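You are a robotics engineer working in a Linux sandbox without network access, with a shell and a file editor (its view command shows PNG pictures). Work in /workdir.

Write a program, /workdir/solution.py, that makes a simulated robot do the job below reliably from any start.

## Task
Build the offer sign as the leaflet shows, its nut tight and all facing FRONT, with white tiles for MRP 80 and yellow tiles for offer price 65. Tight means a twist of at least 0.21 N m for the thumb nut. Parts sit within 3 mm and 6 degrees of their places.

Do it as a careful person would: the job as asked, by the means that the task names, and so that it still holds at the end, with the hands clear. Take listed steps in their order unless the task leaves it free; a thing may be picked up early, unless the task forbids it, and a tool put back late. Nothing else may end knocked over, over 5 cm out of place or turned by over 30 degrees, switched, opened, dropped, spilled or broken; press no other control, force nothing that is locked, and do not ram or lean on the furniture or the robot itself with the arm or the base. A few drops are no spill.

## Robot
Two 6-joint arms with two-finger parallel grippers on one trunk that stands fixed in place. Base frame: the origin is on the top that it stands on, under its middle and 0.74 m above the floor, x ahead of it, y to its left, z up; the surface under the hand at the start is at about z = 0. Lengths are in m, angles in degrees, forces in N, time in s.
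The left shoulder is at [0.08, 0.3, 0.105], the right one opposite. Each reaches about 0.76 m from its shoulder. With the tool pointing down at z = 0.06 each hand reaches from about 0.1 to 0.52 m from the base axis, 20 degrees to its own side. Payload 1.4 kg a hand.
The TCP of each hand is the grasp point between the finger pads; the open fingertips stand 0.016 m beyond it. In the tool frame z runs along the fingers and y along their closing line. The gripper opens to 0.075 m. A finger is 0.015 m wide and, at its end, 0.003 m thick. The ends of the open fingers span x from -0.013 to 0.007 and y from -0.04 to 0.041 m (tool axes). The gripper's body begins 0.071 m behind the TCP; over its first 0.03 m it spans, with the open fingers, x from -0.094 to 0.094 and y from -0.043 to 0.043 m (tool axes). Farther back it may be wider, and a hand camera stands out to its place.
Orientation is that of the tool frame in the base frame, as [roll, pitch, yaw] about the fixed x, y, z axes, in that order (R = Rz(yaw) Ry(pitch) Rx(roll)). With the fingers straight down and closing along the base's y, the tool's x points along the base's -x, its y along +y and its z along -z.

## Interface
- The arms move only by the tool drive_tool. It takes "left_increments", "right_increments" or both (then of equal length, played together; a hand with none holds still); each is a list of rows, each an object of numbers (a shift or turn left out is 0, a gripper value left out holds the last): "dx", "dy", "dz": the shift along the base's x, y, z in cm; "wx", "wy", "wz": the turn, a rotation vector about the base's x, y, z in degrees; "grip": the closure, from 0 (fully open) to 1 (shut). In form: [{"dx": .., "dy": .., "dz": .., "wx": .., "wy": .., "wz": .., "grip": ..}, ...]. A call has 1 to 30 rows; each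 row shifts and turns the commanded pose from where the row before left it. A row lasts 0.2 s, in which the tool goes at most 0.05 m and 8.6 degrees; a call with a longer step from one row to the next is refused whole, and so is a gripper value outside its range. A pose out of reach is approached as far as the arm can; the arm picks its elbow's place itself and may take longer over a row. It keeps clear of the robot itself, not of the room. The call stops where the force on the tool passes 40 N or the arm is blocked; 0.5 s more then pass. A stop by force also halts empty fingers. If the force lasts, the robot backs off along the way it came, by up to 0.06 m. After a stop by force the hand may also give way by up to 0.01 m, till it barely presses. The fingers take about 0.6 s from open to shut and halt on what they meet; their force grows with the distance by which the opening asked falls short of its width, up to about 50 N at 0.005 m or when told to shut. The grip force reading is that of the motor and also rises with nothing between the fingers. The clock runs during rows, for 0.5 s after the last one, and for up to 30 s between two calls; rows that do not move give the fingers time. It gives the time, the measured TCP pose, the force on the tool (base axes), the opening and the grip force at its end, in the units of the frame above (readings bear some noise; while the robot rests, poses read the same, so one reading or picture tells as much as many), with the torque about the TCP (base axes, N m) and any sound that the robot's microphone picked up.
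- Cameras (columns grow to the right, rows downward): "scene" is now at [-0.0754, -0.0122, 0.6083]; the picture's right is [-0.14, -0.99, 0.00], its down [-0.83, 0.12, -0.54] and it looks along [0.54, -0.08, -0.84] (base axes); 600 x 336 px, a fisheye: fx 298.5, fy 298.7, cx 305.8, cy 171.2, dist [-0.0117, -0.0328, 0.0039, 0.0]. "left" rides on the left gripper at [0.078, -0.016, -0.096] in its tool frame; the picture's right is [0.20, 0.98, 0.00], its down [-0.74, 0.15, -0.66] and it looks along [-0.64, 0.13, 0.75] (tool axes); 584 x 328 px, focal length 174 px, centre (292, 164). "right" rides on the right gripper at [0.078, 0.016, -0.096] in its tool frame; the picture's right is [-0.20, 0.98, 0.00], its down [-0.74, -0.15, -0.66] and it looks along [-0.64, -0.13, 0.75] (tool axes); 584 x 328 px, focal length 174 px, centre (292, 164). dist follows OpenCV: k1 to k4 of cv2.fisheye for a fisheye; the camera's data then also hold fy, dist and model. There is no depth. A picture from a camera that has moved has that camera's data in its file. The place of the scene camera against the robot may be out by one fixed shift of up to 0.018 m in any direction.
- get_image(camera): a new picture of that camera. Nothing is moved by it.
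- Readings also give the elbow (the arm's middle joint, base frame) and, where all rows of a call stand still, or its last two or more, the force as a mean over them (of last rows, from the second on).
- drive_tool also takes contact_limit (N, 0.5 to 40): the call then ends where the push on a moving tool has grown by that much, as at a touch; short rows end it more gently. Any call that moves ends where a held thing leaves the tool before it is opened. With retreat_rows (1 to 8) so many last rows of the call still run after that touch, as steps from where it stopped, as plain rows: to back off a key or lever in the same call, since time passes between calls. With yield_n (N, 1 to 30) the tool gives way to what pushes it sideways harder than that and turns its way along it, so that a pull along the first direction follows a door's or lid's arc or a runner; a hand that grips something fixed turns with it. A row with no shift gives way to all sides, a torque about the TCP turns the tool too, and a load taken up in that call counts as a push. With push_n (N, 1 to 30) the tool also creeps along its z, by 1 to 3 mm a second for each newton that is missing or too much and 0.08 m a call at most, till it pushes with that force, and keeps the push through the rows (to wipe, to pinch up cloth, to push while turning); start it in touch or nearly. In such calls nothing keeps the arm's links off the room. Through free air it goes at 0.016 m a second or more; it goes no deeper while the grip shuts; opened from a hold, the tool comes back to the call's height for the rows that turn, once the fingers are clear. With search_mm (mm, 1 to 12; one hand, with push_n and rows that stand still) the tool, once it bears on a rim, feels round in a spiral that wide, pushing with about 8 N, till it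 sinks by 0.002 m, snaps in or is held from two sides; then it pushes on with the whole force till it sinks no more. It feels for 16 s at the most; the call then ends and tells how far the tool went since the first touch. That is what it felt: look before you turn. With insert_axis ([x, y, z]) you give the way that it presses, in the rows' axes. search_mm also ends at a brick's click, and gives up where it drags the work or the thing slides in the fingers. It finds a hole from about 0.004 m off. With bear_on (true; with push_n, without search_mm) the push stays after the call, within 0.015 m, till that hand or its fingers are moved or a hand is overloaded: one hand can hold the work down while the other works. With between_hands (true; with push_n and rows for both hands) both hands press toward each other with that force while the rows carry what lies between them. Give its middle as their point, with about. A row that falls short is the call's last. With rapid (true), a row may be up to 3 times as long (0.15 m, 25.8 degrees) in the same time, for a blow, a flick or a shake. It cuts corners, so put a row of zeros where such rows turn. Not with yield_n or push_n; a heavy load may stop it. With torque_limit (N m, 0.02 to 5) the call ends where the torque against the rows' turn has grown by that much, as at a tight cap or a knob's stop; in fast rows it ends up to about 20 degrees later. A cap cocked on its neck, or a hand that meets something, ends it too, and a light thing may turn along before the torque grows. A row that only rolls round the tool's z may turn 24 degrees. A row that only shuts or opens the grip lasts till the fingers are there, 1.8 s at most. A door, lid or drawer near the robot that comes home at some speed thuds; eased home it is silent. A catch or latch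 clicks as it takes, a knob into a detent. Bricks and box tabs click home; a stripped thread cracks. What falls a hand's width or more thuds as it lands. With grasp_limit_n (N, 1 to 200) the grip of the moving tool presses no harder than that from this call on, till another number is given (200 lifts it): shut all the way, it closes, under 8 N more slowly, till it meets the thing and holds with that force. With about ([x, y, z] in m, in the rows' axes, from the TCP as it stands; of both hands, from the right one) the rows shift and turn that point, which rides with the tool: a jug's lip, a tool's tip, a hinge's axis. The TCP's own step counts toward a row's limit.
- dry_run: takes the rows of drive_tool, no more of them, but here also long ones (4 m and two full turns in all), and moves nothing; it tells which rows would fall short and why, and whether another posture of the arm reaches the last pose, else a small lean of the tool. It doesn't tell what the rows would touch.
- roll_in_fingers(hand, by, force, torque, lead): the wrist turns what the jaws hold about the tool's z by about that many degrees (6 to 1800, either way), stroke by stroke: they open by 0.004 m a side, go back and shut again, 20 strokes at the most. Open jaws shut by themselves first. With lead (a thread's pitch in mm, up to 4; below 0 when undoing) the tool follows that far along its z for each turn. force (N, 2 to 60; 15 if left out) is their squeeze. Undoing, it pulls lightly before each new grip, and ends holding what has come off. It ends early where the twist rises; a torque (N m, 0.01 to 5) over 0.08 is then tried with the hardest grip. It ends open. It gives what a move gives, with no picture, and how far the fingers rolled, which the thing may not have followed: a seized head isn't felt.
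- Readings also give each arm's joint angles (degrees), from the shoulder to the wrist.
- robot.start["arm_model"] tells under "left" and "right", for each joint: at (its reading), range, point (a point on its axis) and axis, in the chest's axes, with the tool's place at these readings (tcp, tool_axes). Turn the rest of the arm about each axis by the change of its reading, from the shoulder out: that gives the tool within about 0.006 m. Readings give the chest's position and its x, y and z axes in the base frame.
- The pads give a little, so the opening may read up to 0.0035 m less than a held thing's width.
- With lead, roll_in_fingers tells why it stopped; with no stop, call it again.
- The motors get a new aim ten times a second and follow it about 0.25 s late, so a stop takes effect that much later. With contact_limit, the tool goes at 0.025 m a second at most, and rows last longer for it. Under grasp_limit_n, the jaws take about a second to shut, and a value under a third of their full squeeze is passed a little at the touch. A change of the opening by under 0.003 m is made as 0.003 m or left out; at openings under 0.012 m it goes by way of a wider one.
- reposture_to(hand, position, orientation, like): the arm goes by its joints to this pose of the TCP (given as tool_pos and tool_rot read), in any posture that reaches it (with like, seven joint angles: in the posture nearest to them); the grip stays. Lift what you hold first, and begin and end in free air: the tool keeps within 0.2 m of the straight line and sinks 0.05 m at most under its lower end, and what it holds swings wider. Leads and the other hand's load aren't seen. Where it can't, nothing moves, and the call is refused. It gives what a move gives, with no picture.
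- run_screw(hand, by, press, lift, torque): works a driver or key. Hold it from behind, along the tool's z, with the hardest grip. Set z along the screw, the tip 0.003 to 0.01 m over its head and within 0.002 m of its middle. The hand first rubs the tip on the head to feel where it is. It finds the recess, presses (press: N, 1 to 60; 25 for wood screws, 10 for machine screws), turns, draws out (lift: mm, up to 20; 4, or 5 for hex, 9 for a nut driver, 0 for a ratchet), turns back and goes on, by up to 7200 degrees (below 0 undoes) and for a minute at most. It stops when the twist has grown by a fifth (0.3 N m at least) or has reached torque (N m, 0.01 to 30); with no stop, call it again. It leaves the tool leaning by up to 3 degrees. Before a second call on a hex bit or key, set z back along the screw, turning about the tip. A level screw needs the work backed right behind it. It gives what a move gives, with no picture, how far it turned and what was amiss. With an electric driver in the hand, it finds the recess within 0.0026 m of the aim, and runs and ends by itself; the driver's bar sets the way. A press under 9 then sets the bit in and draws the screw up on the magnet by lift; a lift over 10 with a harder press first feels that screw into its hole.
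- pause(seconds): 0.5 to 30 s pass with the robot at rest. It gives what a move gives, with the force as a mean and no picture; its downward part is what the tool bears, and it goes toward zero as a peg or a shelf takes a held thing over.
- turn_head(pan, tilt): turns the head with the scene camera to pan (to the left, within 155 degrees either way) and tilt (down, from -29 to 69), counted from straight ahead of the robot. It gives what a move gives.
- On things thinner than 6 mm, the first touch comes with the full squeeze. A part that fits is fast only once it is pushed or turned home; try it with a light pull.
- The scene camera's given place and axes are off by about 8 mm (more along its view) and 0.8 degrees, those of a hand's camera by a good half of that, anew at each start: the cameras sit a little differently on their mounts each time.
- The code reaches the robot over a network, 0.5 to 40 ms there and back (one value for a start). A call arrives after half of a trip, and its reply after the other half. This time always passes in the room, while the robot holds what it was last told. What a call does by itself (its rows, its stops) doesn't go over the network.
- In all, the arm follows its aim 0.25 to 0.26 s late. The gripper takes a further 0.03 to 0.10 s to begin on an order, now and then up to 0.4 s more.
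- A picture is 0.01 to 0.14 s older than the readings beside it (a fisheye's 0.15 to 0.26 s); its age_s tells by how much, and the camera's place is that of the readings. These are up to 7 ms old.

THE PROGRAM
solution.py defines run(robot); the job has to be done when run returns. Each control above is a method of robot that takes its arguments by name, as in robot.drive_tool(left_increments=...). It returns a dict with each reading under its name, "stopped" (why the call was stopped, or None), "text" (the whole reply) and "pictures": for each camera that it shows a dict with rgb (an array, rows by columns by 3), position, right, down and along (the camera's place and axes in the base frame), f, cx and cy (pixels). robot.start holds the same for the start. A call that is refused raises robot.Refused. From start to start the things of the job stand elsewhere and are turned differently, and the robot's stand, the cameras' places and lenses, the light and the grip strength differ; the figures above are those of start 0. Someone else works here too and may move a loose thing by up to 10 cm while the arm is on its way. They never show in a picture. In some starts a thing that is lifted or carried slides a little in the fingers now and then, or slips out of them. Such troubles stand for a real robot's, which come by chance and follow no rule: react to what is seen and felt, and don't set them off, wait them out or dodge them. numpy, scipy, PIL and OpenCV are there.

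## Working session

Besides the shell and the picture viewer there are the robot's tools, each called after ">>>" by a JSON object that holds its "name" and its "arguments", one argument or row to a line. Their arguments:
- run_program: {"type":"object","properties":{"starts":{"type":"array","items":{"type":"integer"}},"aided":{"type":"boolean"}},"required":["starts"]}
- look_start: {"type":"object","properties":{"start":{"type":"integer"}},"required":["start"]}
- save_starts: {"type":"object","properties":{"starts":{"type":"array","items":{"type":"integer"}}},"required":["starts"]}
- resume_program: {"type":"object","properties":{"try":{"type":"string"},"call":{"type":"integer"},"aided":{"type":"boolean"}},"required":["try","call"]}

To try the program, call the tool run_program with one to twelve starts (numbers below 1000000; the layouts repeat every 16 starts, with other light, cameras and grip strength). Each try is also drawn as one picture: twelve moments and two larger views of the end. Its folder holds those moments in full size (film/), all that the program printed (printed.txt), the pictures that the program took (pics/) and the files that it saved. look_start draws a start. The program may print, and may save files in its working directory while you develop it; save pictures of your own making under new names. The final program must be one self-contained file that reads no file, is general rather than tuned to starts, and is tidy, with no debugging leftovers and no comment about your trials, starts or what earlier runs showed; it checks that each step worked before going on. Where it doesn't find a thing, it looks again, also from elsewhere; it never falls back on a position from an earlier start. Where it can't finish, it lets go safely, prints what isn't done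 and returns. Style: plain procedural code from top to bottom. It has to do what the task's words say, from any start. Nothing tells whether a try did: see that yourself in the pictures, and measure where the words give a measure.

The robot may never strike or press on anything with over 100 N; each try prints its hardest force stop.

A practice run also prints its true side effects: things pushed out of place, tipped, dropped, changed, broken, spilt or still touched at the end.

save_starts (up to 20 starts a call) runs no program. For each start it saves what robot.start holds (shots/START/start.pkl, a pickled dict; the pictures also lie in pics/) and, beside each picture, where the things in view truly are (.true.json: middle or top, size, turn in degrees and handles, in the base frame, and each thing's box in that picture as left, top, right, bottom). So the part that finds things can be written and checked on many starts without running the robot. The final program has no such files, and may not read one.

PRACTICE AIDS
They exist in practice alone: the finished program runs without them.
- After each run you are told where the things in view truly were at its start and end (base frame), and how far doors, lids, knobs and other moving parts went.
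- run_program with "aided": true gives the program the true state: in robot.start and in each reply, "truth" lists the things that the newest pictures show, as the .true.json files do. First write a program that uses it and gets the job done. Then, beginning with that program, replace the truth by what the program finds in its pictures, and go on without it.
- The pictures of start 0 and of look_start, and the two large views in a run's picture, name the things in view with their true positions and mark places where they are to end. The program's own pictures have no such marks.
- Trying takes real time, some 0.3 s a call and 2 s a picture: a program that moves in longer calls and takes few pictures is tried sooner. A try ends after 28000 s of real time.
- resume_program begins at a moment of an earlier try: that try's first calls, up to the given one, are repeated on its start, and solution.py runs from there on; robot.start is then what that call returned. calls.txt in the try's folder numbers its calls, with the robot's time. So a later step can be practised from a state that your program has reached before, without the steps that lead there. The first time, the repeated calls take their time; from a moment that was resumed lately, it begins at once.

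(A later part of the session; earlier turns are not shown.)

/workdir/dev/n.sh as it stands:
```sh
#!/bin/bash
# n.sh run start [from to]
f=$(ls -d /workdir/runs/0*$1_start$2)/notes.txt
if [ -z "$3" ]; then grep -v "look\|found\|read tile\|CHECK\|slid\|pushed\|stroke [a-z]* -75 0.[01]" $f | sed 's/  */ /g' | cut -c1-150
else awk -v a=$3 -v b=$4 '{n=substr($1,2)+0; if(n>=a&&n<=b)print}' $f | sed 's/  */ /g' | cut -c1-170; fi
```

>>> {"name": "run_program", "arguments": {
  "starts": [50,51,10,65,66,67,68,69,70,71,72,73],
  "aided": true
}}

```text
start 50: the program ran to its end; ended at 1135 s after 715 calls; force stops 0; side effects: none; picture: runs/034_start50/film.png
truly, at the start (base frame, m): sign foot middle [0.148, -0.109, 0.068], turned 173.0 degrees; sign column middle [0.248, 0.017, 0.035], turned 75.0 degrees; price rail middle [0.432, -0.182, 0.017], turned -60.0 degrees; zero tile middle [0.24, -0.24, 0.037], turned -90.0 degrees; eight tile middle [0.24, -0.34, 0.037], turned -90.0 degrees; five tile middle [0.31, -0.24, 0.037], turned -90.0 degrees; six tile middle [0.31, -0.29, 0.037], turned -90.0 degrees; header board middle [0.335, 0.175, 0.071], turned 0.0 degrees; thumb nut middle [0.225, 0.076, 0.008], turned -129.0 degrees; seven tile middle [0.31, -0.34, 0.037], turned -90.0 degrees; rose soap carton middle [0.371, 0.41, 0.043], turned -93.0 degrees; flush block carton middle [0.449, 0.41, 0.035], turned -88.0 degrees; moth ball carton middle [0.293, 0.41, 0.037], turned -89.0 degrees; three tile middle [0.24, -0.29, 0.037], turned -90.0 degrees; rose soap carton middle [0.371, 0.505, 0.043], turned -88.0 degrees; air freshener carton middle [0.215, 0.41, 0.039], turned -86.0 degrees
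truly, at the end (base frame, m): sign foot middle [0.154, -0.079, 0.068], turned -112.0 degrees; sign column middle [0.154, -0.079, 0.051], turned 136.0 degrees; price rail middle [0.154, -0.078, 0.103], turned -112.0 degrees; zero tile middle [0.173, -0.03, 0.135], turned -112.0 degrees; eight tile middle [0.189, 0.009, 0.135], turned -112.0 degrees; five tile middle [0.119, -0.165, 0.135], turned -111.0 degrees; six tile middle [0.135, -0.126, 0.135], turned -112.0 degrees; header board middle [0.154, -0.079, 0.169], turned -112.0 degrees; thumb nut middle [0.154, -0.079, 0.128], turned 161.0 degrees; rose soap carton middle [0.371, 0.505, 0.043], turned -88.0 degrees; rose soap carton middle [0.371, 0.41, 0.043], turned -93.0 degrees; moth ball carton middle [0.293, 0.505, 0.037], turned -93.0 degrees; moth ball carton middle [0.293, 0.41, 0.037], turned -89.0 degrees; air freshener carton middle [0.215, 0.505, 0.039], turned -89.0 degrees; flush block carton middle [0.449, 0.505, 0.035], turned -92.0 degrees; air freshener carton middle [0.215, 0.41, 0.039], turned -86.0 degrees
The sign is built.

start 51: the program ran to its end; ended at 1292 s after 807 calls; force stops 0; side effects: none; picture: runs/034_start51/film.png
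truly, at the start (base frame, m): sign foot middle [0.165, -0.127, 0.068], turned -155.0 degrees; sign column middle [0.211, 0.199, 0.035], turned -171.0 degrees; price rail middle [0.363, -0.17, 0.017], turned -60.0 degrees; zero tile middle [0.19, -0.29, 0.037], turned -90.0 degrees; five tile middle [0.26, -0.29, 0.037], turned -90.0 degrees; six tile middle [0.26, -0.34, 0.037], turned -90.0 degrees; header board middle [0.285, 0.125, 0.071], turned 0.0 degrees; thumb nut middle [0.204, 0.059, 0.008], turned 94.0 degrees; flush block carton middle [0.399, 0.36, 0.035], turned -88.0 degrees; rose soap carton middle [0.321, 0.36, 0.043], turned -93.0 degrees; flush block carton middle [0.399, 0.455, 0.035], turned -92.0 degrees; moth ball carton middle [0.243, 0.36, 0.037], turned -89.0 degrees; seven tile middle [0.26, -0.39, 0.037], turned -90.0 degrees; rose soap carton middle [0.321, 0.455, 0.043], turned -88.0 degrees; leaflet middle [0.569, -0.156, 0.133], turned -89.0 degrees; three tile middle [0.19, -0.34, 0.037], turned -90.0 degrees
truly, at the end (base frame, m): sign foot middle [0.136, -0.097, 0.068], turned -129.0 degrees; sign column middle [0.137, -0.097, 0.051], turned 117.0 degrees; price rail middle [0.136, -0.096, 0.103], turned -129.0 degrees; zero tile middle [0.169, -0.054, 0.135], turned -129.0 degrees; eight tile middle [0.195, -0.023, 0.135], turned -129.0 degrees; five tile middle [0.078, -0.17, 0.135], turned -129.0 degrees; six tile middle [0.104, -0.136, 0.135], turned -129.0 degrees; header board middle [0.137, -0.095, 0.169], turned -129.0 degrees; thumb nut middle [0.136, -0.097, 0.128], turned 166.0 degrees; rose soap carton middle [0.321, 0.455, 0.043], turned -88.0 degrees; flush block carton middle [0.399, 0.455, 0.035], turned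 -92.0 degrees; rose soap carton middle [0.321, 0.36, 0.043], turned -93.0 degrees; moth ball carton middle [0.243, 0.455, 0.037], turned -93.0 degrees; flush block carton middle [0.399, 0.36, 0.035], turned -88.0 degrees; seven tile middle [0.26, -0.39, 0.037], turned -90.0 degrees; moth ball carton middle [0.243, 0.36, 0.037], turned -89.0 degrees
Setback: something has been moved
Setback: the nut doesn't show where it was
Setback: the nut doesn't show where it was
Setback: the nut doesn't show where it was
The sign is built.

start 10: the program ran to its end; ended at 1005 s after 656 calls; force stops 0; side effects: none; picture: runs/034_start10/film.png
truly, at the start (base frame, m): sign foot middle [0.254, -0.202, 0.068], turned -12.0 degrees; sign column middle [0.163, -0.331, 0.035], turned 130.0 degrees; price rail middle [0.453, -0.243, 0.017], turned -86.0 degrees; zero tile middle [0.29, -0.34, 0.037], turned -90.0 degrees; eight tile middle [0.29, -0.44, 0.037], turned -90.0 degrees; five tile middle [0.36, -0.34, 0.037], turned -90.0 degrees; six tile middle [0.36, -0.39, 0.037], turned -90.0 degrees; header board middle [0.385, 0.075, 0.071], turned 0.0 degrees; thumb nut middle [0.246, -0.022, 0.008], turned 82.0 degrees; rose soap carton middle [0.421, 0.31, 0.043], turned -93.0 degrees; moth ball carton middle [0.343, 0.31, 0.037], turned -89.0 degrees; flush block carton middle [0.499, 0.31, 0.035], turned -88.0 degrees; rose soap carton middle [0.421, 0.405, 0.043], turned -88.0 degrees; moth ball carton middle [0.343, 0.405, 0.037], turned -93.0 degrees; air freshener carton middle [0.265, 0.31, 0.039], turned -86.0 degrees; three tile middle [0.29, -0.39, 0.037], turned -90.0 degrees
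truly, at the end (base frame, m): sign foot middle [0.298, -0.154, 0.068], turned -11.0 degrees; sign column middle [0.299, -0.154, 0.051], turned 5.0 degrees; price rail middle [0.299, -0.155, 0.103], turned -12.0 degrees; zero tile middle [0.247, -0.145, 0.135], turned -12.0 degrees; eight tile middle [0.207, -0.136, 0.135], turned -12.0 degrees; five tile middle [0.391, -0.174, 0.135], turned -12.0 degrees; six tile middle [0.35, -0.166, 0.135], turned -12.0 degrees; header board middle [0.299, -0.156, 0.169], turned -12.0 degrees; thumb nut middle [0.298, -0.154, 0.128], turned 66.0 degrees; seven tile middle [0.36, -0.44, 0.037], turned -90.0 degrees; moth ball carton middle [0.343, 0.405, 0.037], turned -93.0 degrees; rose soap carton middle [0.421, 0.405, 0.043], turned -88.0 degrees; air freshener carton middle [0.265, 0.405, 0.039], turned -89.0 degrees; three tile middle [0.29, -0.39, 0.037], turned -90.0 degrees; moth ball carton middle [0.343, 0.31, 0.037], turned -89.0 degrees; rose soap carton middle [0.421, 0.31, 0.043], turned -93.0 degrees
The sign is built.

start 65: the program ran to its end; ended at 921 s after 576 calls; force stops 0; side effects: none; picture: runs/034_start65/film.png
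truly, at the start (base frame, m): sign foot middle [0.305, -0.068, 0.068], turned -108.0 degrees; sign column middle [0.139, 0.004, 0.035], turned -60.0 degrees; price rail middle [0.415, -0.065, 0.017], turned -89.0 degrees; zero tile middle [0.24, -0.24, 0.037], turned -90.0 degrees; eight tile middle [0.24, -0.34, 0.037], turned -90.0 degrees; five tile middle [0.31, -0.24, 0.037], turned -90.0 degrees; six tile middle [0.31, -0.29, 0.037], turned -90.0 degrees; header board middle [0.335, 0.175, 0.071], turned 0.0 degrees; thumb nut middle [0.187, 0.066, 0.008], turned 92.0 degrees; seven tile middle [0.31, -0.34, 0.037], turned -90.0 degrees; rose soap carton middle [0.371, 0.41, 0.043], turned -93.0 degrees; flush block carton middle [0.449, 0.41, 0.035], turned -88.0 degrees; three tile middle [0.24, -0.29, 0.037], turned -90.0 degrees; moth ball carton middle [0.293, 0.41, 0.037], turned -89.0 degrees; rose soap carton middle [0.371, 0.505, 0.043], turned -88.0 degrees; air freshener carton middle [0.215, 0.41, 0.039], turned -86.0 degrees
truly, at the end (base frame, m): sign foot middle [0.226, -0.054, 0.068], turned -119.0 degrees; sign column middle [0.226, -0.054, 0.051], turned -66.0 degrees; price rail middle [0.226, -0.055, 0.103], turned -119.0 degrees; zero tile middle [0.251, -0.01, 0.135], turned -119.0 degrees; eight tile middle [0.271, 0.027, 0.135], turned -119.0 degrees; five tile middle [0.18, -0.137, 0.135], turned -119.0 degrees; six tile middle [0.2, -0.1, 0.135], turned -119.0 degrees; header board middle [0.226, -0.055, 0.169], turned -119.0 degrees; thumb nut middle [0.226, -0.054, 0.128], turned 60.0 degrees; rose soap carton middle [0.371, 0.505, 0.043], turned -88.0 degrees; rose soap carton middle [0.371, 0.41, 0.043], turned -93.0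 degrees; moth ball carton middle [0.293, 0.505, 0.037], turned -93.0 degrees; moth ball carton middle [0.293, 0.41, 0.037], turned -89.0 degrees; flush block carton middle [0.449, 0.505, 0.035], turned -92.0 degrees; flush block carton middle [0.449, 0.41, 0.035], turned -88.0 degrees; seven tile middle [0.31, -0.34, 0.037], turned -90.0 degrees
The sign is built.

start 66: the program ran to its end; ended at 1158 s after 749 calls; force stops 0; side effects: none; picture: runs/034_start66/film.png
truly, at the start (base frame, m): sign foot middle [0.148, -0.109, 0.068], turned 173.0 degrees; sign column middle [0.248, 0.017, 0.035], turned 75.0 degrees; price rail middle [0.432, -0.182, 0.017], turned -60.0 degrees; zero tile middle [0.24, -0.24, 0.037], turned -90.0 degrees; eight tile middle [0.24, -0.34, 0.037], turned -90.0 degrees; five tile middle [0.31, -0.24, 0.037], turned -90.0 degrees; six tile middle [0.31, -0.29, 0.037], turned -90.0 degrees; header board middle [0.335, 0.175, 0.071], turned 0.0 degrees; thumb nut middle [0.225, 0.076, 0.008], turned -129.0 degrees; seven tile middle [0.31, -0.34, 0.037], turned -90.0 degrees; rose soap carton middle [0.371, 0.41, 0.043], turned -93.0 degrees; flush block carton middle [0.449, 0.41, 0.035], turned -88.0 degrees; moth ball carton middle [0.293, 0.41, 0.037], turned -89.0 degrees; three tile middle [0.24, -0.29, 0.037], turned -90.0 degrees; rose soap carton middle [0.371, 0.505, 0.043], turned -88.0 degrees; air freshener carton middle [0.215, 0.41, 0.039], turned -86.0 degrees
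truly, at the end (base frame, m): sign foot middle [0.169, -0.107, 0.068], turned -120.0 degrees; sign column middle [0.169, -0.106, 0.051], turned 80.0 degrees; price rail middle [0.169, -0.107, 0.103], turned -121.0 degrees; zero tile middle [0.195, -0.062, 0.135], turned -121.0 degrees; eight tile middle [0.216, -0.026, 0.135], turned -121.0 degrees; five tile middle [0.122, -0.188, 0.135], turned -120.0 degrees; six tile middle [0.142, -0.151, 0.135], turned -120.0 degrees; header board middle [0.169, -0.107, 0.169], turned -121.0 degrees; thumb nut middle [0.169, -0.107, 0.128], turned -25.0 degrees; rose soap carton middle [0.371, 0.505, 0.043], turned -88.0 degrees; rose soap carton middle [0.371, 0.41, 0.043], turned -93.0 degrees; moth ball carton middle [0.293, 0.505, 0.037], turned -93.0 degrees; moth ball carton middle [0.293, 0.41, 0.037], turned -89.0 degrees; air freshener carton middle [0.215, 0.505, 0.039], turned -89.0 degrees; flush block carton middle [0.449, 0.505, 0.035], turned -92.0 degrees; air freshener carton middle [0.215, 0.41, 0.039], turned -86.0 degrees
The sign is built.

start 67: the program ran to its end; ended at 1187 s after 743 calls; force stops 0; side effects: none; picture: runs/034_start67/film.png
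truly, at the start (base frame, m): sign foot middle [0.165, -0.127, 0.068], turned -155.0 degrees; sign column middle [0.211, 0.199, 0.035], turned -171.0 degrees; price rail middle [0.363, -0.17, 0.017], turned -60.0 degrees; zero tile middle [0.19, -0.29, 0.037], turned -90.0 degrees; five tile middle [0.26, -0.29, 0.037], turned -90.0 degrees; six tile middle [0.26, -0.34, 0.037], turned -90.0 degrees; header board middle [0.285, 0.125, 0.071], turned 0.0 degrees; thumb nut middle [0.204, 0.059, 0.008], turned 94.0 degrees; flush block carton middle [0.399, 0.36, 0.035], turned -88.0 degrees; rose soap carton middle [0.321, 0.36, 0.043], turned -93.0 degrees; flush block carton middle [0.399, 0.455, 0.035], turned -92.0 degrees; moth ball carton middle [0.243, 0.36, 0.037], turned -89.0 degrees; seven tile middle [0.26, -0.39, 0.037], turned -90.0 degrees; rose soap carton middle [0.321, 0.455, 0.043], turned -88.0 degrees; leaflet middle [0.569, -0.156, 0.133], turned -89.0 degrees; three tile middle [0.19, -0.34, 0.037], turned -90.0 degrees
truly, at the end (base frame, m): sign foot middle [0.155, -0.053, 0.068], turned 101.0 degrees; sign column middle [0.155, -0.054, 0.051], turned 122.0 degrees; price rail middle [0.154, -0.053, 0.103], turned 101.0 degrees; zero tile middle [0.163, -0.104, 0.135], turned 101.0 degrees; eight tile middle [0.172, -0.145, 0.135], turned 101.0 degrees; five tile middle [0.136, 0.04, 0.135], turned 101.0 degrees; six tile middle [0.143, -0.002, 0.135], turned 101.0 degrees; header board middle [0.154, -0.054, 0.169], turned 101.0 degrees; thumb nut middle [0.155, -0.053, 0.128], turned 10.0 degrees; rose soap carton middle [0.321, 0.455, 0.043], turned -88.0 degrees; flush block carton middle [0.399, 0.455, 0.035], turned -92.0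 degrees; rose soap carton middle [0.321, 0.36, 0.043], turned -93.0 degrees; moth ball carton middle [0.243, 0.455, 0.037], turned -93.0 degrees; seven tile middle [0.26, -0.39, 0.037], turned -90.0 degrees; flush block carton middle [0.399, 0.36, 0.035], turned -88.0 degrees; moth ball carton middle [0.243, 0.36, 0.037], turned -89.0 degrees
The sign is built.

start 68: the program ran to its end; ended at 1075 s after 678 calls; force stops 0; side effects: none; picture: runs/034_start68/film.png
truly, at the start (base frame, m): sign foot middle [0.25, -0.135, 0.068], turned 134.0 degrees; sign column middle [0.51, 0.203, 0.035], turned -158.0 degrees; price rail middle [0.474, -0.071, 0.017], turned 72.0 degrees; zero tile middle [0.29, -0.29, 0.037], turned -90.0 degrees; eight tile middle [0.29, -0.39, 0.037], turned -90.0 degrees; five tile middle [0.36, -0.29, 0.037], turned -90.0 degrees; six tile middle [0.36, -0.34, 0.037], turned -90.0 degrees; header board middle [0.385, 0.125, 0.071], turned 0.0 degrees; thumb nut middle [0.323, 0.01, 0.008], turned 81.0 degrees; rose soap carton middle [0.421, 0.36, 0.043], turned -93.0 degrees; moth ball carton middle [0.343, 0.36, 0.037], turned -89.0 degrees; seven tile middle [0.36, -0.39, 0.037], turned -90.0 degrees; three tile middle [0.29, -0.34, 0.037], turned -90.0 degrees; flush block carton middle [0.499, 0.36, 0.035], turned -88.0 degrees; air freshener carton middle [0.265, 0.36, 0.039], turned -86.0 degrees; rose soap carton middle [0.421, 0.455, 0.043], turned -88.0 degrees
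truly, at the end (base frame, m): sign foot middle [0.186, -0.069, 0.068], turned 98.0 degrees; sign column middle [0.186, -0.07, 0.051], turned 142.0 degrees; price rail middle [0.185, -0.07, 0.103], turned 98.0 degrees; zero tile middle [0.192, -0.122, 0.135], turned 98.0 degrees; eight tile middle [0.198, -0.163, 0.135], turned 98.0 degrees; five tile middle [0.173, 0.024, 0.135], turned 98.0 degrees; six tile middle [0.178, -0.019, 0.135], turned 97.0 degrees; header board middle [0.185, -0.069, 0.169], turned 98.0 degrees; thumb nut middle [0.186, -0.069, 0.128], turned 60.0 degrees; moth ball carton middle [0.343, 0.455, 0.037], turned -93.0 degrees; rose soap carton middle [0.421, 0.455, 0.043], turned -88.0 degrees; air freshener carton middle [0.265, 0.455, 0.039], turned -89.0 degrees; seven tile middle [0.36, -0.39, 0.037], turned -90.0 degrees; moth ball carton middle [0.343, 0.36, 0.037], turned -89.0 degrees; rose soap carton middle [0.421, 0.36, 0.043], turned -93.0 degrees; air freshener carton middle [0.265, 0.36, 0.039], turned -86.0 degrees
The sign is built.

start 69: the program ran to its end; ended at 668 s after 477 calls; force stops 0; side effects: none; picture: runs/034_start69/film.png
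truly, at the start (base frame, m): sign foot middle [0.349, -0.065, 0.068], turned 176.0 degrees; sign column middle [0.349, 0.051, 0.035], turned 30.0 degrees; price rail middle [0.142, -0.099, 0.017], turned 107.0 degrees; zero tile middle [0.24, -0.19, 0.037], turned -90.0 degrees; eight tile middle [0.24, -0.29, 0.037], turned -90.0 degrees; five tile middle [0.31, -0.19, 0.037], turned -90.0 degrees; six tile middle [0.31, -0.24, 0.037], turned -90.0 degrees; header board middle [0.335, 0.222, 0.071], turned 0.0 degrees; thumb nut middle [0.244, 0.073, 0.008], turned 46.0 degrees; seven tile middle [0.31, -0.29, 0.037], turned -90.0 degrees; three tile middle [0.24, -0.24, 0.037], turned -90.0 degrees; rose soap carton middle [0.371, 0.46, 0.043], turned -93.0 degrees; flush block carton middle [0.449, 0.46, 0.035], turned -88.0 degrees; moth ball carton middle [0.293, 0.46, 0.037], turned -89.0 degrees; air freshener carton middle [0.215, 0.46, 0.039], turned -86.0 degrees; rose soap carton middle [0.371, 0.555, 0.043], turned -88.0 degrees
truly, at the end (base frame, m): sign foot middle [0.151, -0.052, 0.068], turned -92.0 degrees; sign column middle [0.152, -0.052, 0.051], turned -180.0 degrees; price rail middle [0.152, -0.053, 0.103], turned -92.0 degrees; zero tile middle [0.24, -0.19, 0.037], turned -90.0 degrees; eight tile middle [0.24, -0.29, 0.037], turned -90.0 degrees; five tile middle [0.31, -0.19, 0.037], turned -90.0 degrees; six tile middle [0.31, -0.24, 0.037], turned -90.0 degrees; header board middle [0.335, 0.222, 0.071], turned 0.0 degrees; thumb nut middle [0.244, 0.073, 0.008], turned 46.0 degrees; rose soap carton middle [0.371, 0.46, 0.043], turned -93.0 degrees; moth ball carton middle [0.293, 0.46, 0.037], turned -89.0 degrees; rose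 soap carton middle [0.371, 0.555, 0.043], turned -88.0 degrees; moth ball carton middle [0.293, 0.555, 0.037], turned -93.0 degrees; flush block carton middle [0.449, 0.46, 0.035], turned -88.0 degrees; air freshener carton middle [0.215, 0.46, 0.039], turned -86.0 degrees; oats carton middle [0.345, -0.575, 0.02], turned -87.0 degrees
truly, parts that move: brown carton left top flap turns from 90 (shut) to 0 (open) degrees: 0 at the start, 0 to 0 on the way, 0 at the end
Setback: the nut doesn't show where it was
Setback: there is no spot to set the rail aside
Setback: the nut doesn't show where it was
Setback: the nut doesn't show where it was
Setback: the nut doesn't show where it was
Setback: the nut doesn't show where it was
Setback: the nut doesn't show where it was
Setback: the nut doesn't show where it was
Setback: the nut doesn't show where it was
Setback: the nut doesn't show where it was
Not done: nut, white 8, white 0, yellow 6, yellow 5, header

start 70: the program ran to its end; ended at 1264 s after 808 calls; force stops 0; side effects: none; picture: runs/034_start70/film.png
truly, at the start (base frame, m): sign foot middle [0.286, 0.032, 0.068], turned -171.0 degrees; sign column middle [0.382, 0.36, 0.035], turned 127.0 degrees; price rail middle [0.283, -0.069, 0.017], turned -180.0 degrees; zero tile middle [0.19, -0.14, 0.037], turned -90.0 degrees; eight tile middle [0.19, -0.24, 0.037], turned -90.0 degrees; five tile middle [0.26, -0.14, 0.037], turned -90.0 degrees; six tile middle [0.26, -0.19, 0.037], turned -90.0 degrees; header board middle [0.285, 0.278, 0.071], turned 0.0 degrees; thumb nut middle [0.232, 0.19, 0.008], turned -90.0 degrees; seven tile middle [0.26, -0.24, 0.037], turned -90.0 degrees; flush block carton middle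 [0.399, 0.51, 0.035], turned -88.0 degrees; rose soap carton middle [0.321, 0.51, 0.043], turned -93.0 degrees; three tile middle [0.19, -0.19, 0.037], turned -90.0 degrees; oats carton middle [0.295, -0.525, 0.02], turned -87.0 degrees; moth ball carton middle [0.243, 0.51, 0.037], turned -89.0 degrees; salt carton middle [0.195, -0.525, 0.018], turned -94.0 degrees
truly, at the end (base frame, m): sign foot middle [0.205, 0.075, 0.068], turned -57.0 degrees; sign column middle [0.205, 0.075, 0.051], turned 69.0 degrees; price rail middle [0.204, 0.075, 0.103], turned -58.0 degrees; zero tile middle [0.176, 0.119, 0.135], turned -57.0 degrees; eight tile middle [0.154, 0.154, 0.135], turned -58.0 degrees; five tile middle [0.255, -0.003, 0.135], turned -58.0 degrees; six tile middle [0.232, 0.032, 0.135], turned -58.0 degrees; header board middle [0.204, 0.075, 0.169], turned -58.0 degrees; thumb nut middle [0.205, 0.075, 0.128], turned 117.0 degrees; rose soap carton middle [0.321, 0.51, 0.043], turned -93.0 degrees; flush block carton middle [0.399, 0.51, 0.035], turned -88.0 degrees; moth ball carton middle [0.243, 0.51, 0.037], turned -89.0 degrees; oats carton middle [0.295, -0.525, 0.02], turned -87.0 degrees; rose soap carton middle [0.321, 0.605, 0.043], turned -88.0 degrees; flush block carton middle [0.399, 0.605, 0.035], turned -92.0 degrees; salt carton middle [0.195, -0.525, 0.018], turned -94.0 degrees
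truly, parts that move: brown carton left top flap turns from 90 (shut) to 0 (open) degrees: 0 at the start, 0 to 0 on the way, 0 at the end; brown carton left wall turns from 90 (shut) to 0 (open) degrees: 2 at the start, 2 to 2 on the way, 2 at the end
The sign is built.

start 71: the program ran to its end; ended at 1488 s after 1006 calls; force stops 0; side effects: none; picture: runs/034_start71/film.png
truly, at the start (base frame, m): sign foot middle [0.166, 0.052, 0.068], turned 90.0 degrees; sign column middle [0.382, -0.04, 0.035], turned -171.0 degrees; price rail middle [0.438, 0.038, 0.017], turned 92.0 degrees; zero tile middle [0.19, -0.14, 0.037], turned -90.0 degrees; eight tile middle [0.19, -0.24, 0.037], turned -90.0 degrees; five tile middle [0.26, -0.14, 0.037], turned -90.0 degrees; six tile middle [0.26, -0.19, 0.037], turned -90.0 degrees; header board middle [0.285, 0.278, 0.071], turned 0.0 degrees; thumb nut middle [0.287, 0.078, 0.008], turned -7.0 degrees; seven tile middle [0.26, -0.24, 0.037], turned -90.0 degrees; flush block carton middle [0.399, 0.51, 0.035], turned -88.0 degrees; rose soap carton middle [0.321, 0.51, 0.043], turned -93.0 degrees; three tile middle [0.19, -0.19, 0.037], turned -90.0 degrees; oats carton middle [0.295, -0.525, 0.02], turned -87.0 degrees; moth ball carton middle [0.243, 0.51, 0.037], turned -89.0 degrees; leaflet middle [0.571, -0.059, 0.133], turned -90.0 degrees
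truly, at the end (base frame, m): sign foot middle [0.182, 0.035, 0.068], turned -21.0 degrees; sign column middle [0.181, 0.034, 0.051], turned 168.0 degrees; price rail middle [0.181, 0.036, 0.103], turned -21.0 degrees; zero tile middle [0.133, 0.054, 0.135], turned -21.0 degrees; eight tile middle [0.093, 0.07, 0.135], turned -21.0 degrees; five tile middle [0.269, 0.002, 0.135], turned -21.0 degrees; six tile middle [0.229, 0.017, 0.135], turned -21.0 degrees; header board middle [0.182, 0.036, 0.169], turned -21.0 degrees; thumb nut middle [0.182, 0.035, 0.128], turned -99.0 degrees; rose soap carton middle [0.321, 0.51, 0.043], turned -93.0 degrees; flush block carton middle [0.399, 0.51, 0.035], turned -88.0 degrees; moth ball carton middle [0.243, 0.51, 0.037], turned -89.0 degrees; oats carton middle [0.295, -0.525, 0.02], turned -87.0 degrees; rose soap carton middle [0.321, 0.605, 0.043], turned -88.0 degrees; flush block carton middle [0.399, 0.605, 0.035], turned -92.0 degrees; salt carton middle [0.195, -0.525, 0.018], turned -94.0 degrees
truly, parts that move: brown carton left top flap turns from 90 (shut) to 0 (open) degrees: 0 at the start, 0 to 0 on the way, 0 at the end; brown carton left wall turns from 90 (shut) to 0 (open) degrees: 2 at the start, 2 to 2 on the way, 2 at the end
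Setback: something has been moved
Setback: the left arm stopped: stopped in row 7 (left hand): the arm was blocked (upper arm on something outside); the commanded pose is now the measured one
Setback: the tile 2 doesn't go in
The sign is built.

start 72: the program ran to its end; ended at 1776 s after 1138 calls; force stops 0; side effects: none; picture: runs/034_start72/film.png
truly, at the start (base frame, m): sign foot middle [0.283, 0.006, 0.068], turned 3.0 degrees; sign column middle [0.216, 0.131, 0.035], turned -20.0 degrees; price rail middle [0.465, -0.017, 0.017], turned 83.0 degrees; zero tile middle [0.29, -0.19, 0.037], turned -90.0 degrees; eight tile middle [0.29, -0.29, 0.037], turned -90.0 degrees; five tile middle [0.36, -0.19, 0.037], turned -90.0 degrees; six tile middle [0.36, -0.24, 0.037], turned -90.0 degrees; header board middle [0.385, 0.222, 0.071], turned 0.0 degrees; thumb nut middle [0.365, 0.159, 0.008], turned 111.0 degrees; seven tile middle [0.36, -0.29, 0.037], turned -90.0 degrees; three tile middle [0.29, -0.24, 0.037], turned -90.0 degrees; rose soap carton middle [0.421, 0.46, 0.043], turned -93.0 degrees; moth ball carton middle [0.343, 0.46, 0.037], turned -89.0 degrees; flush block carton middle [0.499, 0.46, 0.035], turned -88.0 degrees; air freshener carton middle [0.265, 0.46, 0.039], turned -86.0 degrees; rose soap carton middle [0.421, 0.555, 0.043], turned -88.0 degrees
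truly, at the end (base frame, m): sign foot middle [0.191, -0.048, 0.068], turned -73.0 degrees; sign column middle [0.191, -0.048, 0.051], turned 63.0 degrees; price rail middle [0.192, -0.048, 0.103], turned -74.0 degrees; zero tile middle [0.177, 0.002, 0.135], turned -74.0 degrees; eight tile middle [0.166, 0.042, 0.135], turned -73.0 degrees; five tile middle [0.218, -0.138, 0.135], turned -73.0 degrees; six tile middle [0.206, -0.098, 0.135], turned -73.0 degrees; header board middle [0.192, -0.048, 0.169], turned -74.0 degrees; thumb nut middle [0.191, -0.048, 0.128], turned 144.0 degrees; moth ball carton middle [0.343, 0.46, 0.037], turned -89.0 degrees; air freshener carton middle [0.265, 0.46, 0.039], turned -86.0 degrees; rose soap carton middle [0.421, 0.46, 0.043], turned -93.0 degrees; moth ball carton middle [0.343, 0.555, 0.037], turned -93.0 degrees; air freshener carton middle [0.265, 0.555, 0.039], turned -89.0 degrees; rose soap carton middle [0.421, 0.555, 0.043], turned -88.0 degrees; salt carton middle [0.295, -0.575, 0.018], turned -94.0 degrees
truly, parts that move: brown carton left top flap turns from 90 (shut) to 0 (open) degrees: 0 at the start, 0 to 0 on the way, 0 at the end; brown carton left wall turns from 90 (shut) to 0 (open) degrees: 2 at the start, 2 to 2 on the way, 2 at the end
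Setback: the foot stays short of its place
The sign is built.

start 73: the program ran to its end; ended at 1460 s after 969 calls; force stops 0; side effects: none; picture: runs/034_start73/film.png
truly, at the start (base frame, m): sign foot middle [0.42, -0.021, 0.068], turned 177.0 degrees; sign column middle [0.1, -0.022, 0.035], turned -21.0 degrees; price rail middle [0.399, -0.281, 0.017], turned -91.0 degrees; zero tile middle [0.24, -0.29, 0.037], turned -90.0 degrees; five tile middle [0.31, -0.29, 0.037], turned -90.0 degrees; six tile middle [0.31, -0.34, 0.037], turned -90.0 degrees; header board middle [0.335, 0.125, 0.071], turned 0.0 degrees; thumb nut middle [0.261, -0.011, 0.008], turned 91.0 degrees; rose soap carton middle [0.371, 0.36, 0.043], turned -93.0 degrees; flush block carton middle [0.449, 0.36, 0.035], turned -88.0 degrees; moth ball carton middle [0.293, 0.36, 0.037], turned -89.0 degrees; seven tile middle [0.31, -0.39, 0.037], turned -90.0 degrees; rose soap carton middle [0.371, 0.455, 0.043], turned -88.0 degrees; three tile middle [0.24, -0.34, 0.037], turned -90.0 degrees; flush block carton middle [0.449, 0.455, 0.035], turned -92.0 degrees; moth ball carton middle [0.293, 0.455, 0.037], turned -93.0 degrees
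truly, at the end (base frame, m): sign foot middle [0.192, -0.098, 0.068], turned -124.0 degrees; sign column middle [0.192, -0.097, 0.051], turned -56.0 degrees; price rail middle [0.192, -0.098, 0.103], turned -125.0 degrees; zero tile middle [0.221, -0.056, 0.135], turned -124.0 degrees; eight tile middle [0.245, -0.021, 0.135], turned -124.0 degrees; five tile middle [0.139, -0.176, 0.135], turned -124.0 degrees; six tile middle [0.163, -0.141, 0.135], turned -125.0 degrees; header board middle [0.192, -0.098, 0.169], turned -125.0 degrees; thumb nut middle [0.192, -0.098, 0.128], turned 53.0 degrees; rose soap carton middle [0.371, 0.455, 0.043], turned -88.0 degrees; seven tile middle [0.31, -0.39, 0.037], turned -90.0 degrees; moth ball carton middle [0.293, 0.455, 0.037], turned -93.0 degrees; rose soap carton middle [0.371, 0.36, 0.043], turned -93.0 degrees; moth ball carton middle [0.293, 0.36, 0.037], turned -89.0 degrees; flush block carton middle [0.449, 0.455, 0.035], turned -92.0 degrees; air freshener carton middle [0.215, 0.455, 0.039], turned -89.0 degrees
Setback: the rail slipped out
The sign is built.
```

```bash
cd /workdir/dev && ./n.sh 34 69 | cut -c1-200 | head -90
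```

```text
#37 70s rail front 1 0 0
#39 84s site 467 [184.3 -40.2 0. 0. 0. -35.8] 4.29 8.23 ['rail', 'nut', 'column']
#39 88s site 1041 [152.6 100.1 0. 0. 0. -40.3] 4.37 6.49 ['rail', 'nut', 'column']
#39 92s PICK column left 1 [ 0. 0. 45. 0. 0. -45.]
#49 105s lifted left F=[-2.9 2.1 -4.4] T=[-0.06, -0.04, 0.01] w=23.4
#58 112s set down column err [ 1.4 1. -0. -0. ]
#62 121s PUSH right [ -44.4 74.1 20. -0. -0. -135. ] [ 16.4 -45. -0. -0. -0. 40. ]
#92 141s foot foot err [ 2. -0.5 -0. -0.2] [-1.7 -5.4 -0. 0. 0. -2.4]
#95 146s PUSH right [ 47.7 -70.7 20. -0. -0. -165. ] [-16.4 45. 0. 0. 0. 40. ]
#120 164s foot foot err [ 1.4 -0.1 -0. 0.5] [ 1.1 12.5 0. 0. 0. 3.6]
#123 170s PUSH right [ 50. -71.8 20. -0. -0. -150. ] [-5.1 26.2 0. 0. -0. 22. ]
#147 189s foot foot err [ 1.6 -1.3 -0. 0.6] [-0.5 1.4 -0. -0. -0. -1.8]
#150 195s PICK nut right 1 [ 0. 0. 19.5 0. 0. 67.5]
#160 204s SETBACK the nut doesn't show where it was 
#164 217s site 160 [166.8 28.2 0. 0. 0. -82.4] 2.43 3.77 ['rail', 'nut']
#164 217s SETBACK there is no spot to set the rail aside 
#166 229s site 136 [152.4 -51.5 0. 0. 0. -82.4] 1.9 3.2 ['rail']
#166 230s PICK rail right 1 [ 0. 0. 22.5 0. 0. 0. ]
#178 242s lifted right F=[-0.2 -0.6 -5.6] T=[0.07, -0.06, -0.03] w=27.8
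#188 257s set down rail err [-0.5 -0.5 -0. -0.2]
#193 264s SLIDE right [ 0. 0. 82. 14.6 -8.5 119.3] [152.4 -51.5 -0. 0. -0. -82.4]
#225 285s foot foot err [ 0.1 -1.6 -0. -0.2] [ 2. -1.6 0. -0. -0. -8.8]
#228 290s site 189 [159.3 -56.3 0. -0. -0. -91.2] 0.435 1.77 []
#228 290s SLIDE right [ 0. 0. 82. 0. 0. 165.] [159.3 -56.3 0. -0. 0. -91.2]
#249 304s foot foot err [ 1.1 -1.6 0. 0.4] [-2.6 -7.2 0. -0. 0. -0.4]
#252 312s site 0 [152.1 -53.6 0. -0. 0. -91.6] 0.409 1.74 []
#252 314s PICK column left 1 [ 0. 0. 45. -4.1 20.7 22.2]
#266 324s lifted left F=[-0.8 0.8 -4.7] T=[-0.03, -0.04, -0.02] w=25.2
#285 347s lined column [ 0. -0.3 -0.3 -0. 0.2 -1.7] err [ 0.6 -1.1 0.7 0. ]
#287 348s lined column [ 0.1 -0.4 -0.3 -0. 0.2 -1.7] err [ 0.5 -1.1 0.7 0. ]
#288 349s dip left [ 0.6 -0.1 -6.4 -0.6 1.1 -1.7] F=[-2. 2.5 -1.2] T=[-0.03, -0.01, 0.0] w=25.2
#290 351s lower left -15.7 [ -0.2 -0.4 -15.2 -0.2 0. -0.1] F=[ 4.4 -5.4 3.6] T=[0.0, 0.06, -0.06] w=25.2
#291 352s lower left -24.2 [ -0.1 0.7 -19.7 0.6 -0.8 -0. ] F=[ 2.3 -2.9 3.3] T=[0.07, 0.09, -0.05] w=25.2
#292 353s lower left -28.7 [ -0.1 0.6 -27.3 0.2 -0.1 -0. ] F=[ 0.5 -0.4 2.5] T=[0.02, 0.1, -0.03] w=25.2
#293 354s lower left -52.3 [ -0.1 0.9 -51.5 0.2 -0.1 0. ] F=[ 0.2 -0.5 2.4] T=[0.0, 0.09, -0.05] w=25.2
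#294 356s lower left -76.5 [ 0.4 -0.4 -75.9 0.2 -0.2 0.1] F=[ 0.5 -0.2 2.2] T=[0.02, 0.09, -0.08] w=25.2
#295 357s lower left -101 [ 0.3 -0.5 -100.2 0.3 -0.3 0. ] F=[ 0.5 -0.4 2.2] T=[0.06, 0.11, 0.0] w=25.2
#296 358s lower left -123 [ 0.5 -0.4 -119.1 0.2 -0.4 0.1] F=[ 1. -0.2 5.2] T=[0.19, -0.02, 0.03] w=25.2
#302 362s placed column [-0.1 0.1 0.6 0.1 -0.1 0. ] err [ 0.4 -1.2 0.6 0. ]
#307 367s PICK rail right 1 [ 0. 0. 22.5 32.8 -0. 177. ]
#323 379s lifted right F=[-0.5 -5.1 -4.8] T=[0.04, -0.07, -0.01] w=27.8
#343 404s lined rail [ 0.6 -0.1 -1. -0.7 -0.9 -0. ] err [ 0.9 -1. 1. 0.3]
#349 410s lined rail [ 0.5 0.1 -0.8 -0.7 -1. -0.1] err [ 1.1 -1. 1.2 0.2]
#360 419s lined rail [ 0.6 -0. -1.1 -0.8 -1. -0. ] err [ 0.9 -1. 0.9 0.3]
#364 422s lined rail [ 0.5 0.2 -0.9 -0.6 -1. 0.3] err [ 1.1 -1. 1.1 0.6]
#366 425s dip right [-0.2 0.4 -5.5 -1.1 -2. -0.2] F=[-1. -1.7 -0.8] T=[-0.05, -0.03, -0.01] w=27.8
#368 427s lower right -14.5 [ 0.5 0.1 -15.4 -0.3 -0.5 -0.1] F=[2.2 5.1 2.6] T=[-0.06, 0.08, 0.02] w=27.8
#369 429s lower right -24.4 [ 1. 0.8 -25.2 -0. -0.5 -0.1] F=[3.3 5. 2.5] T=[-0.09, 0.06, 0.02] w=27.8
#370 431s lower right -50.2 [ 0.8 -0. -48.7 -0. -0. -0. ] F=[2. 4. 1.8] T=[-0.13, -0.06, 0.0] w=27.8
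#376 434s placed rail [ 0.3 0.3 0.2 -0.6 0. -0.1] err [ 0.3 -0.6 0.2 0.1]
#381 439s PICK nut right 1 [ 0. 0. 19.5 5.5 -5.5 89.9]
#391 446s SETBACK the nut doesn't show where it was 
#394 449s PICK nut right 1 [ 0. 0. 19.5 5.5 -5.5 89.9]
#401 454s SETBACK the nut doesn't show where it was 
#404 457s PICK nut right 1 [ 0. 0. 19.5 5.5 -5.5 89.9]
#414 463s SETBACK the nut doesn't show where it was 
#417 466s PICK nut right 1 [ 0. 0. 19.5 5.5 -5.5 89.9]
#427 473s SETBACK the nut doesn't show where it was 
#430 476s PICK nut right 1 [ 0. 0. 19.5 5.5 -5.5 89.9]
#437 481s SETBACK the nut doesn't show where it was 
#440 484s PICK nut right 1 [ 0. 0. 19.5 5.5 -5.5 89.9]
#447 489s SETBACK the nut doesn't show where it was 
#450 492s PICK nut right 1 [ 0. 0. 19.5 5.5 -5.5 89.9]
#460 499s SETBACK the nut doesn't show where it was 
#463 502s PICK nut right 1 [ 0. 0. 19.5 5.5 -5.5 89.9]
#475 511s SETBACK the nut doesn't show where it was 
```

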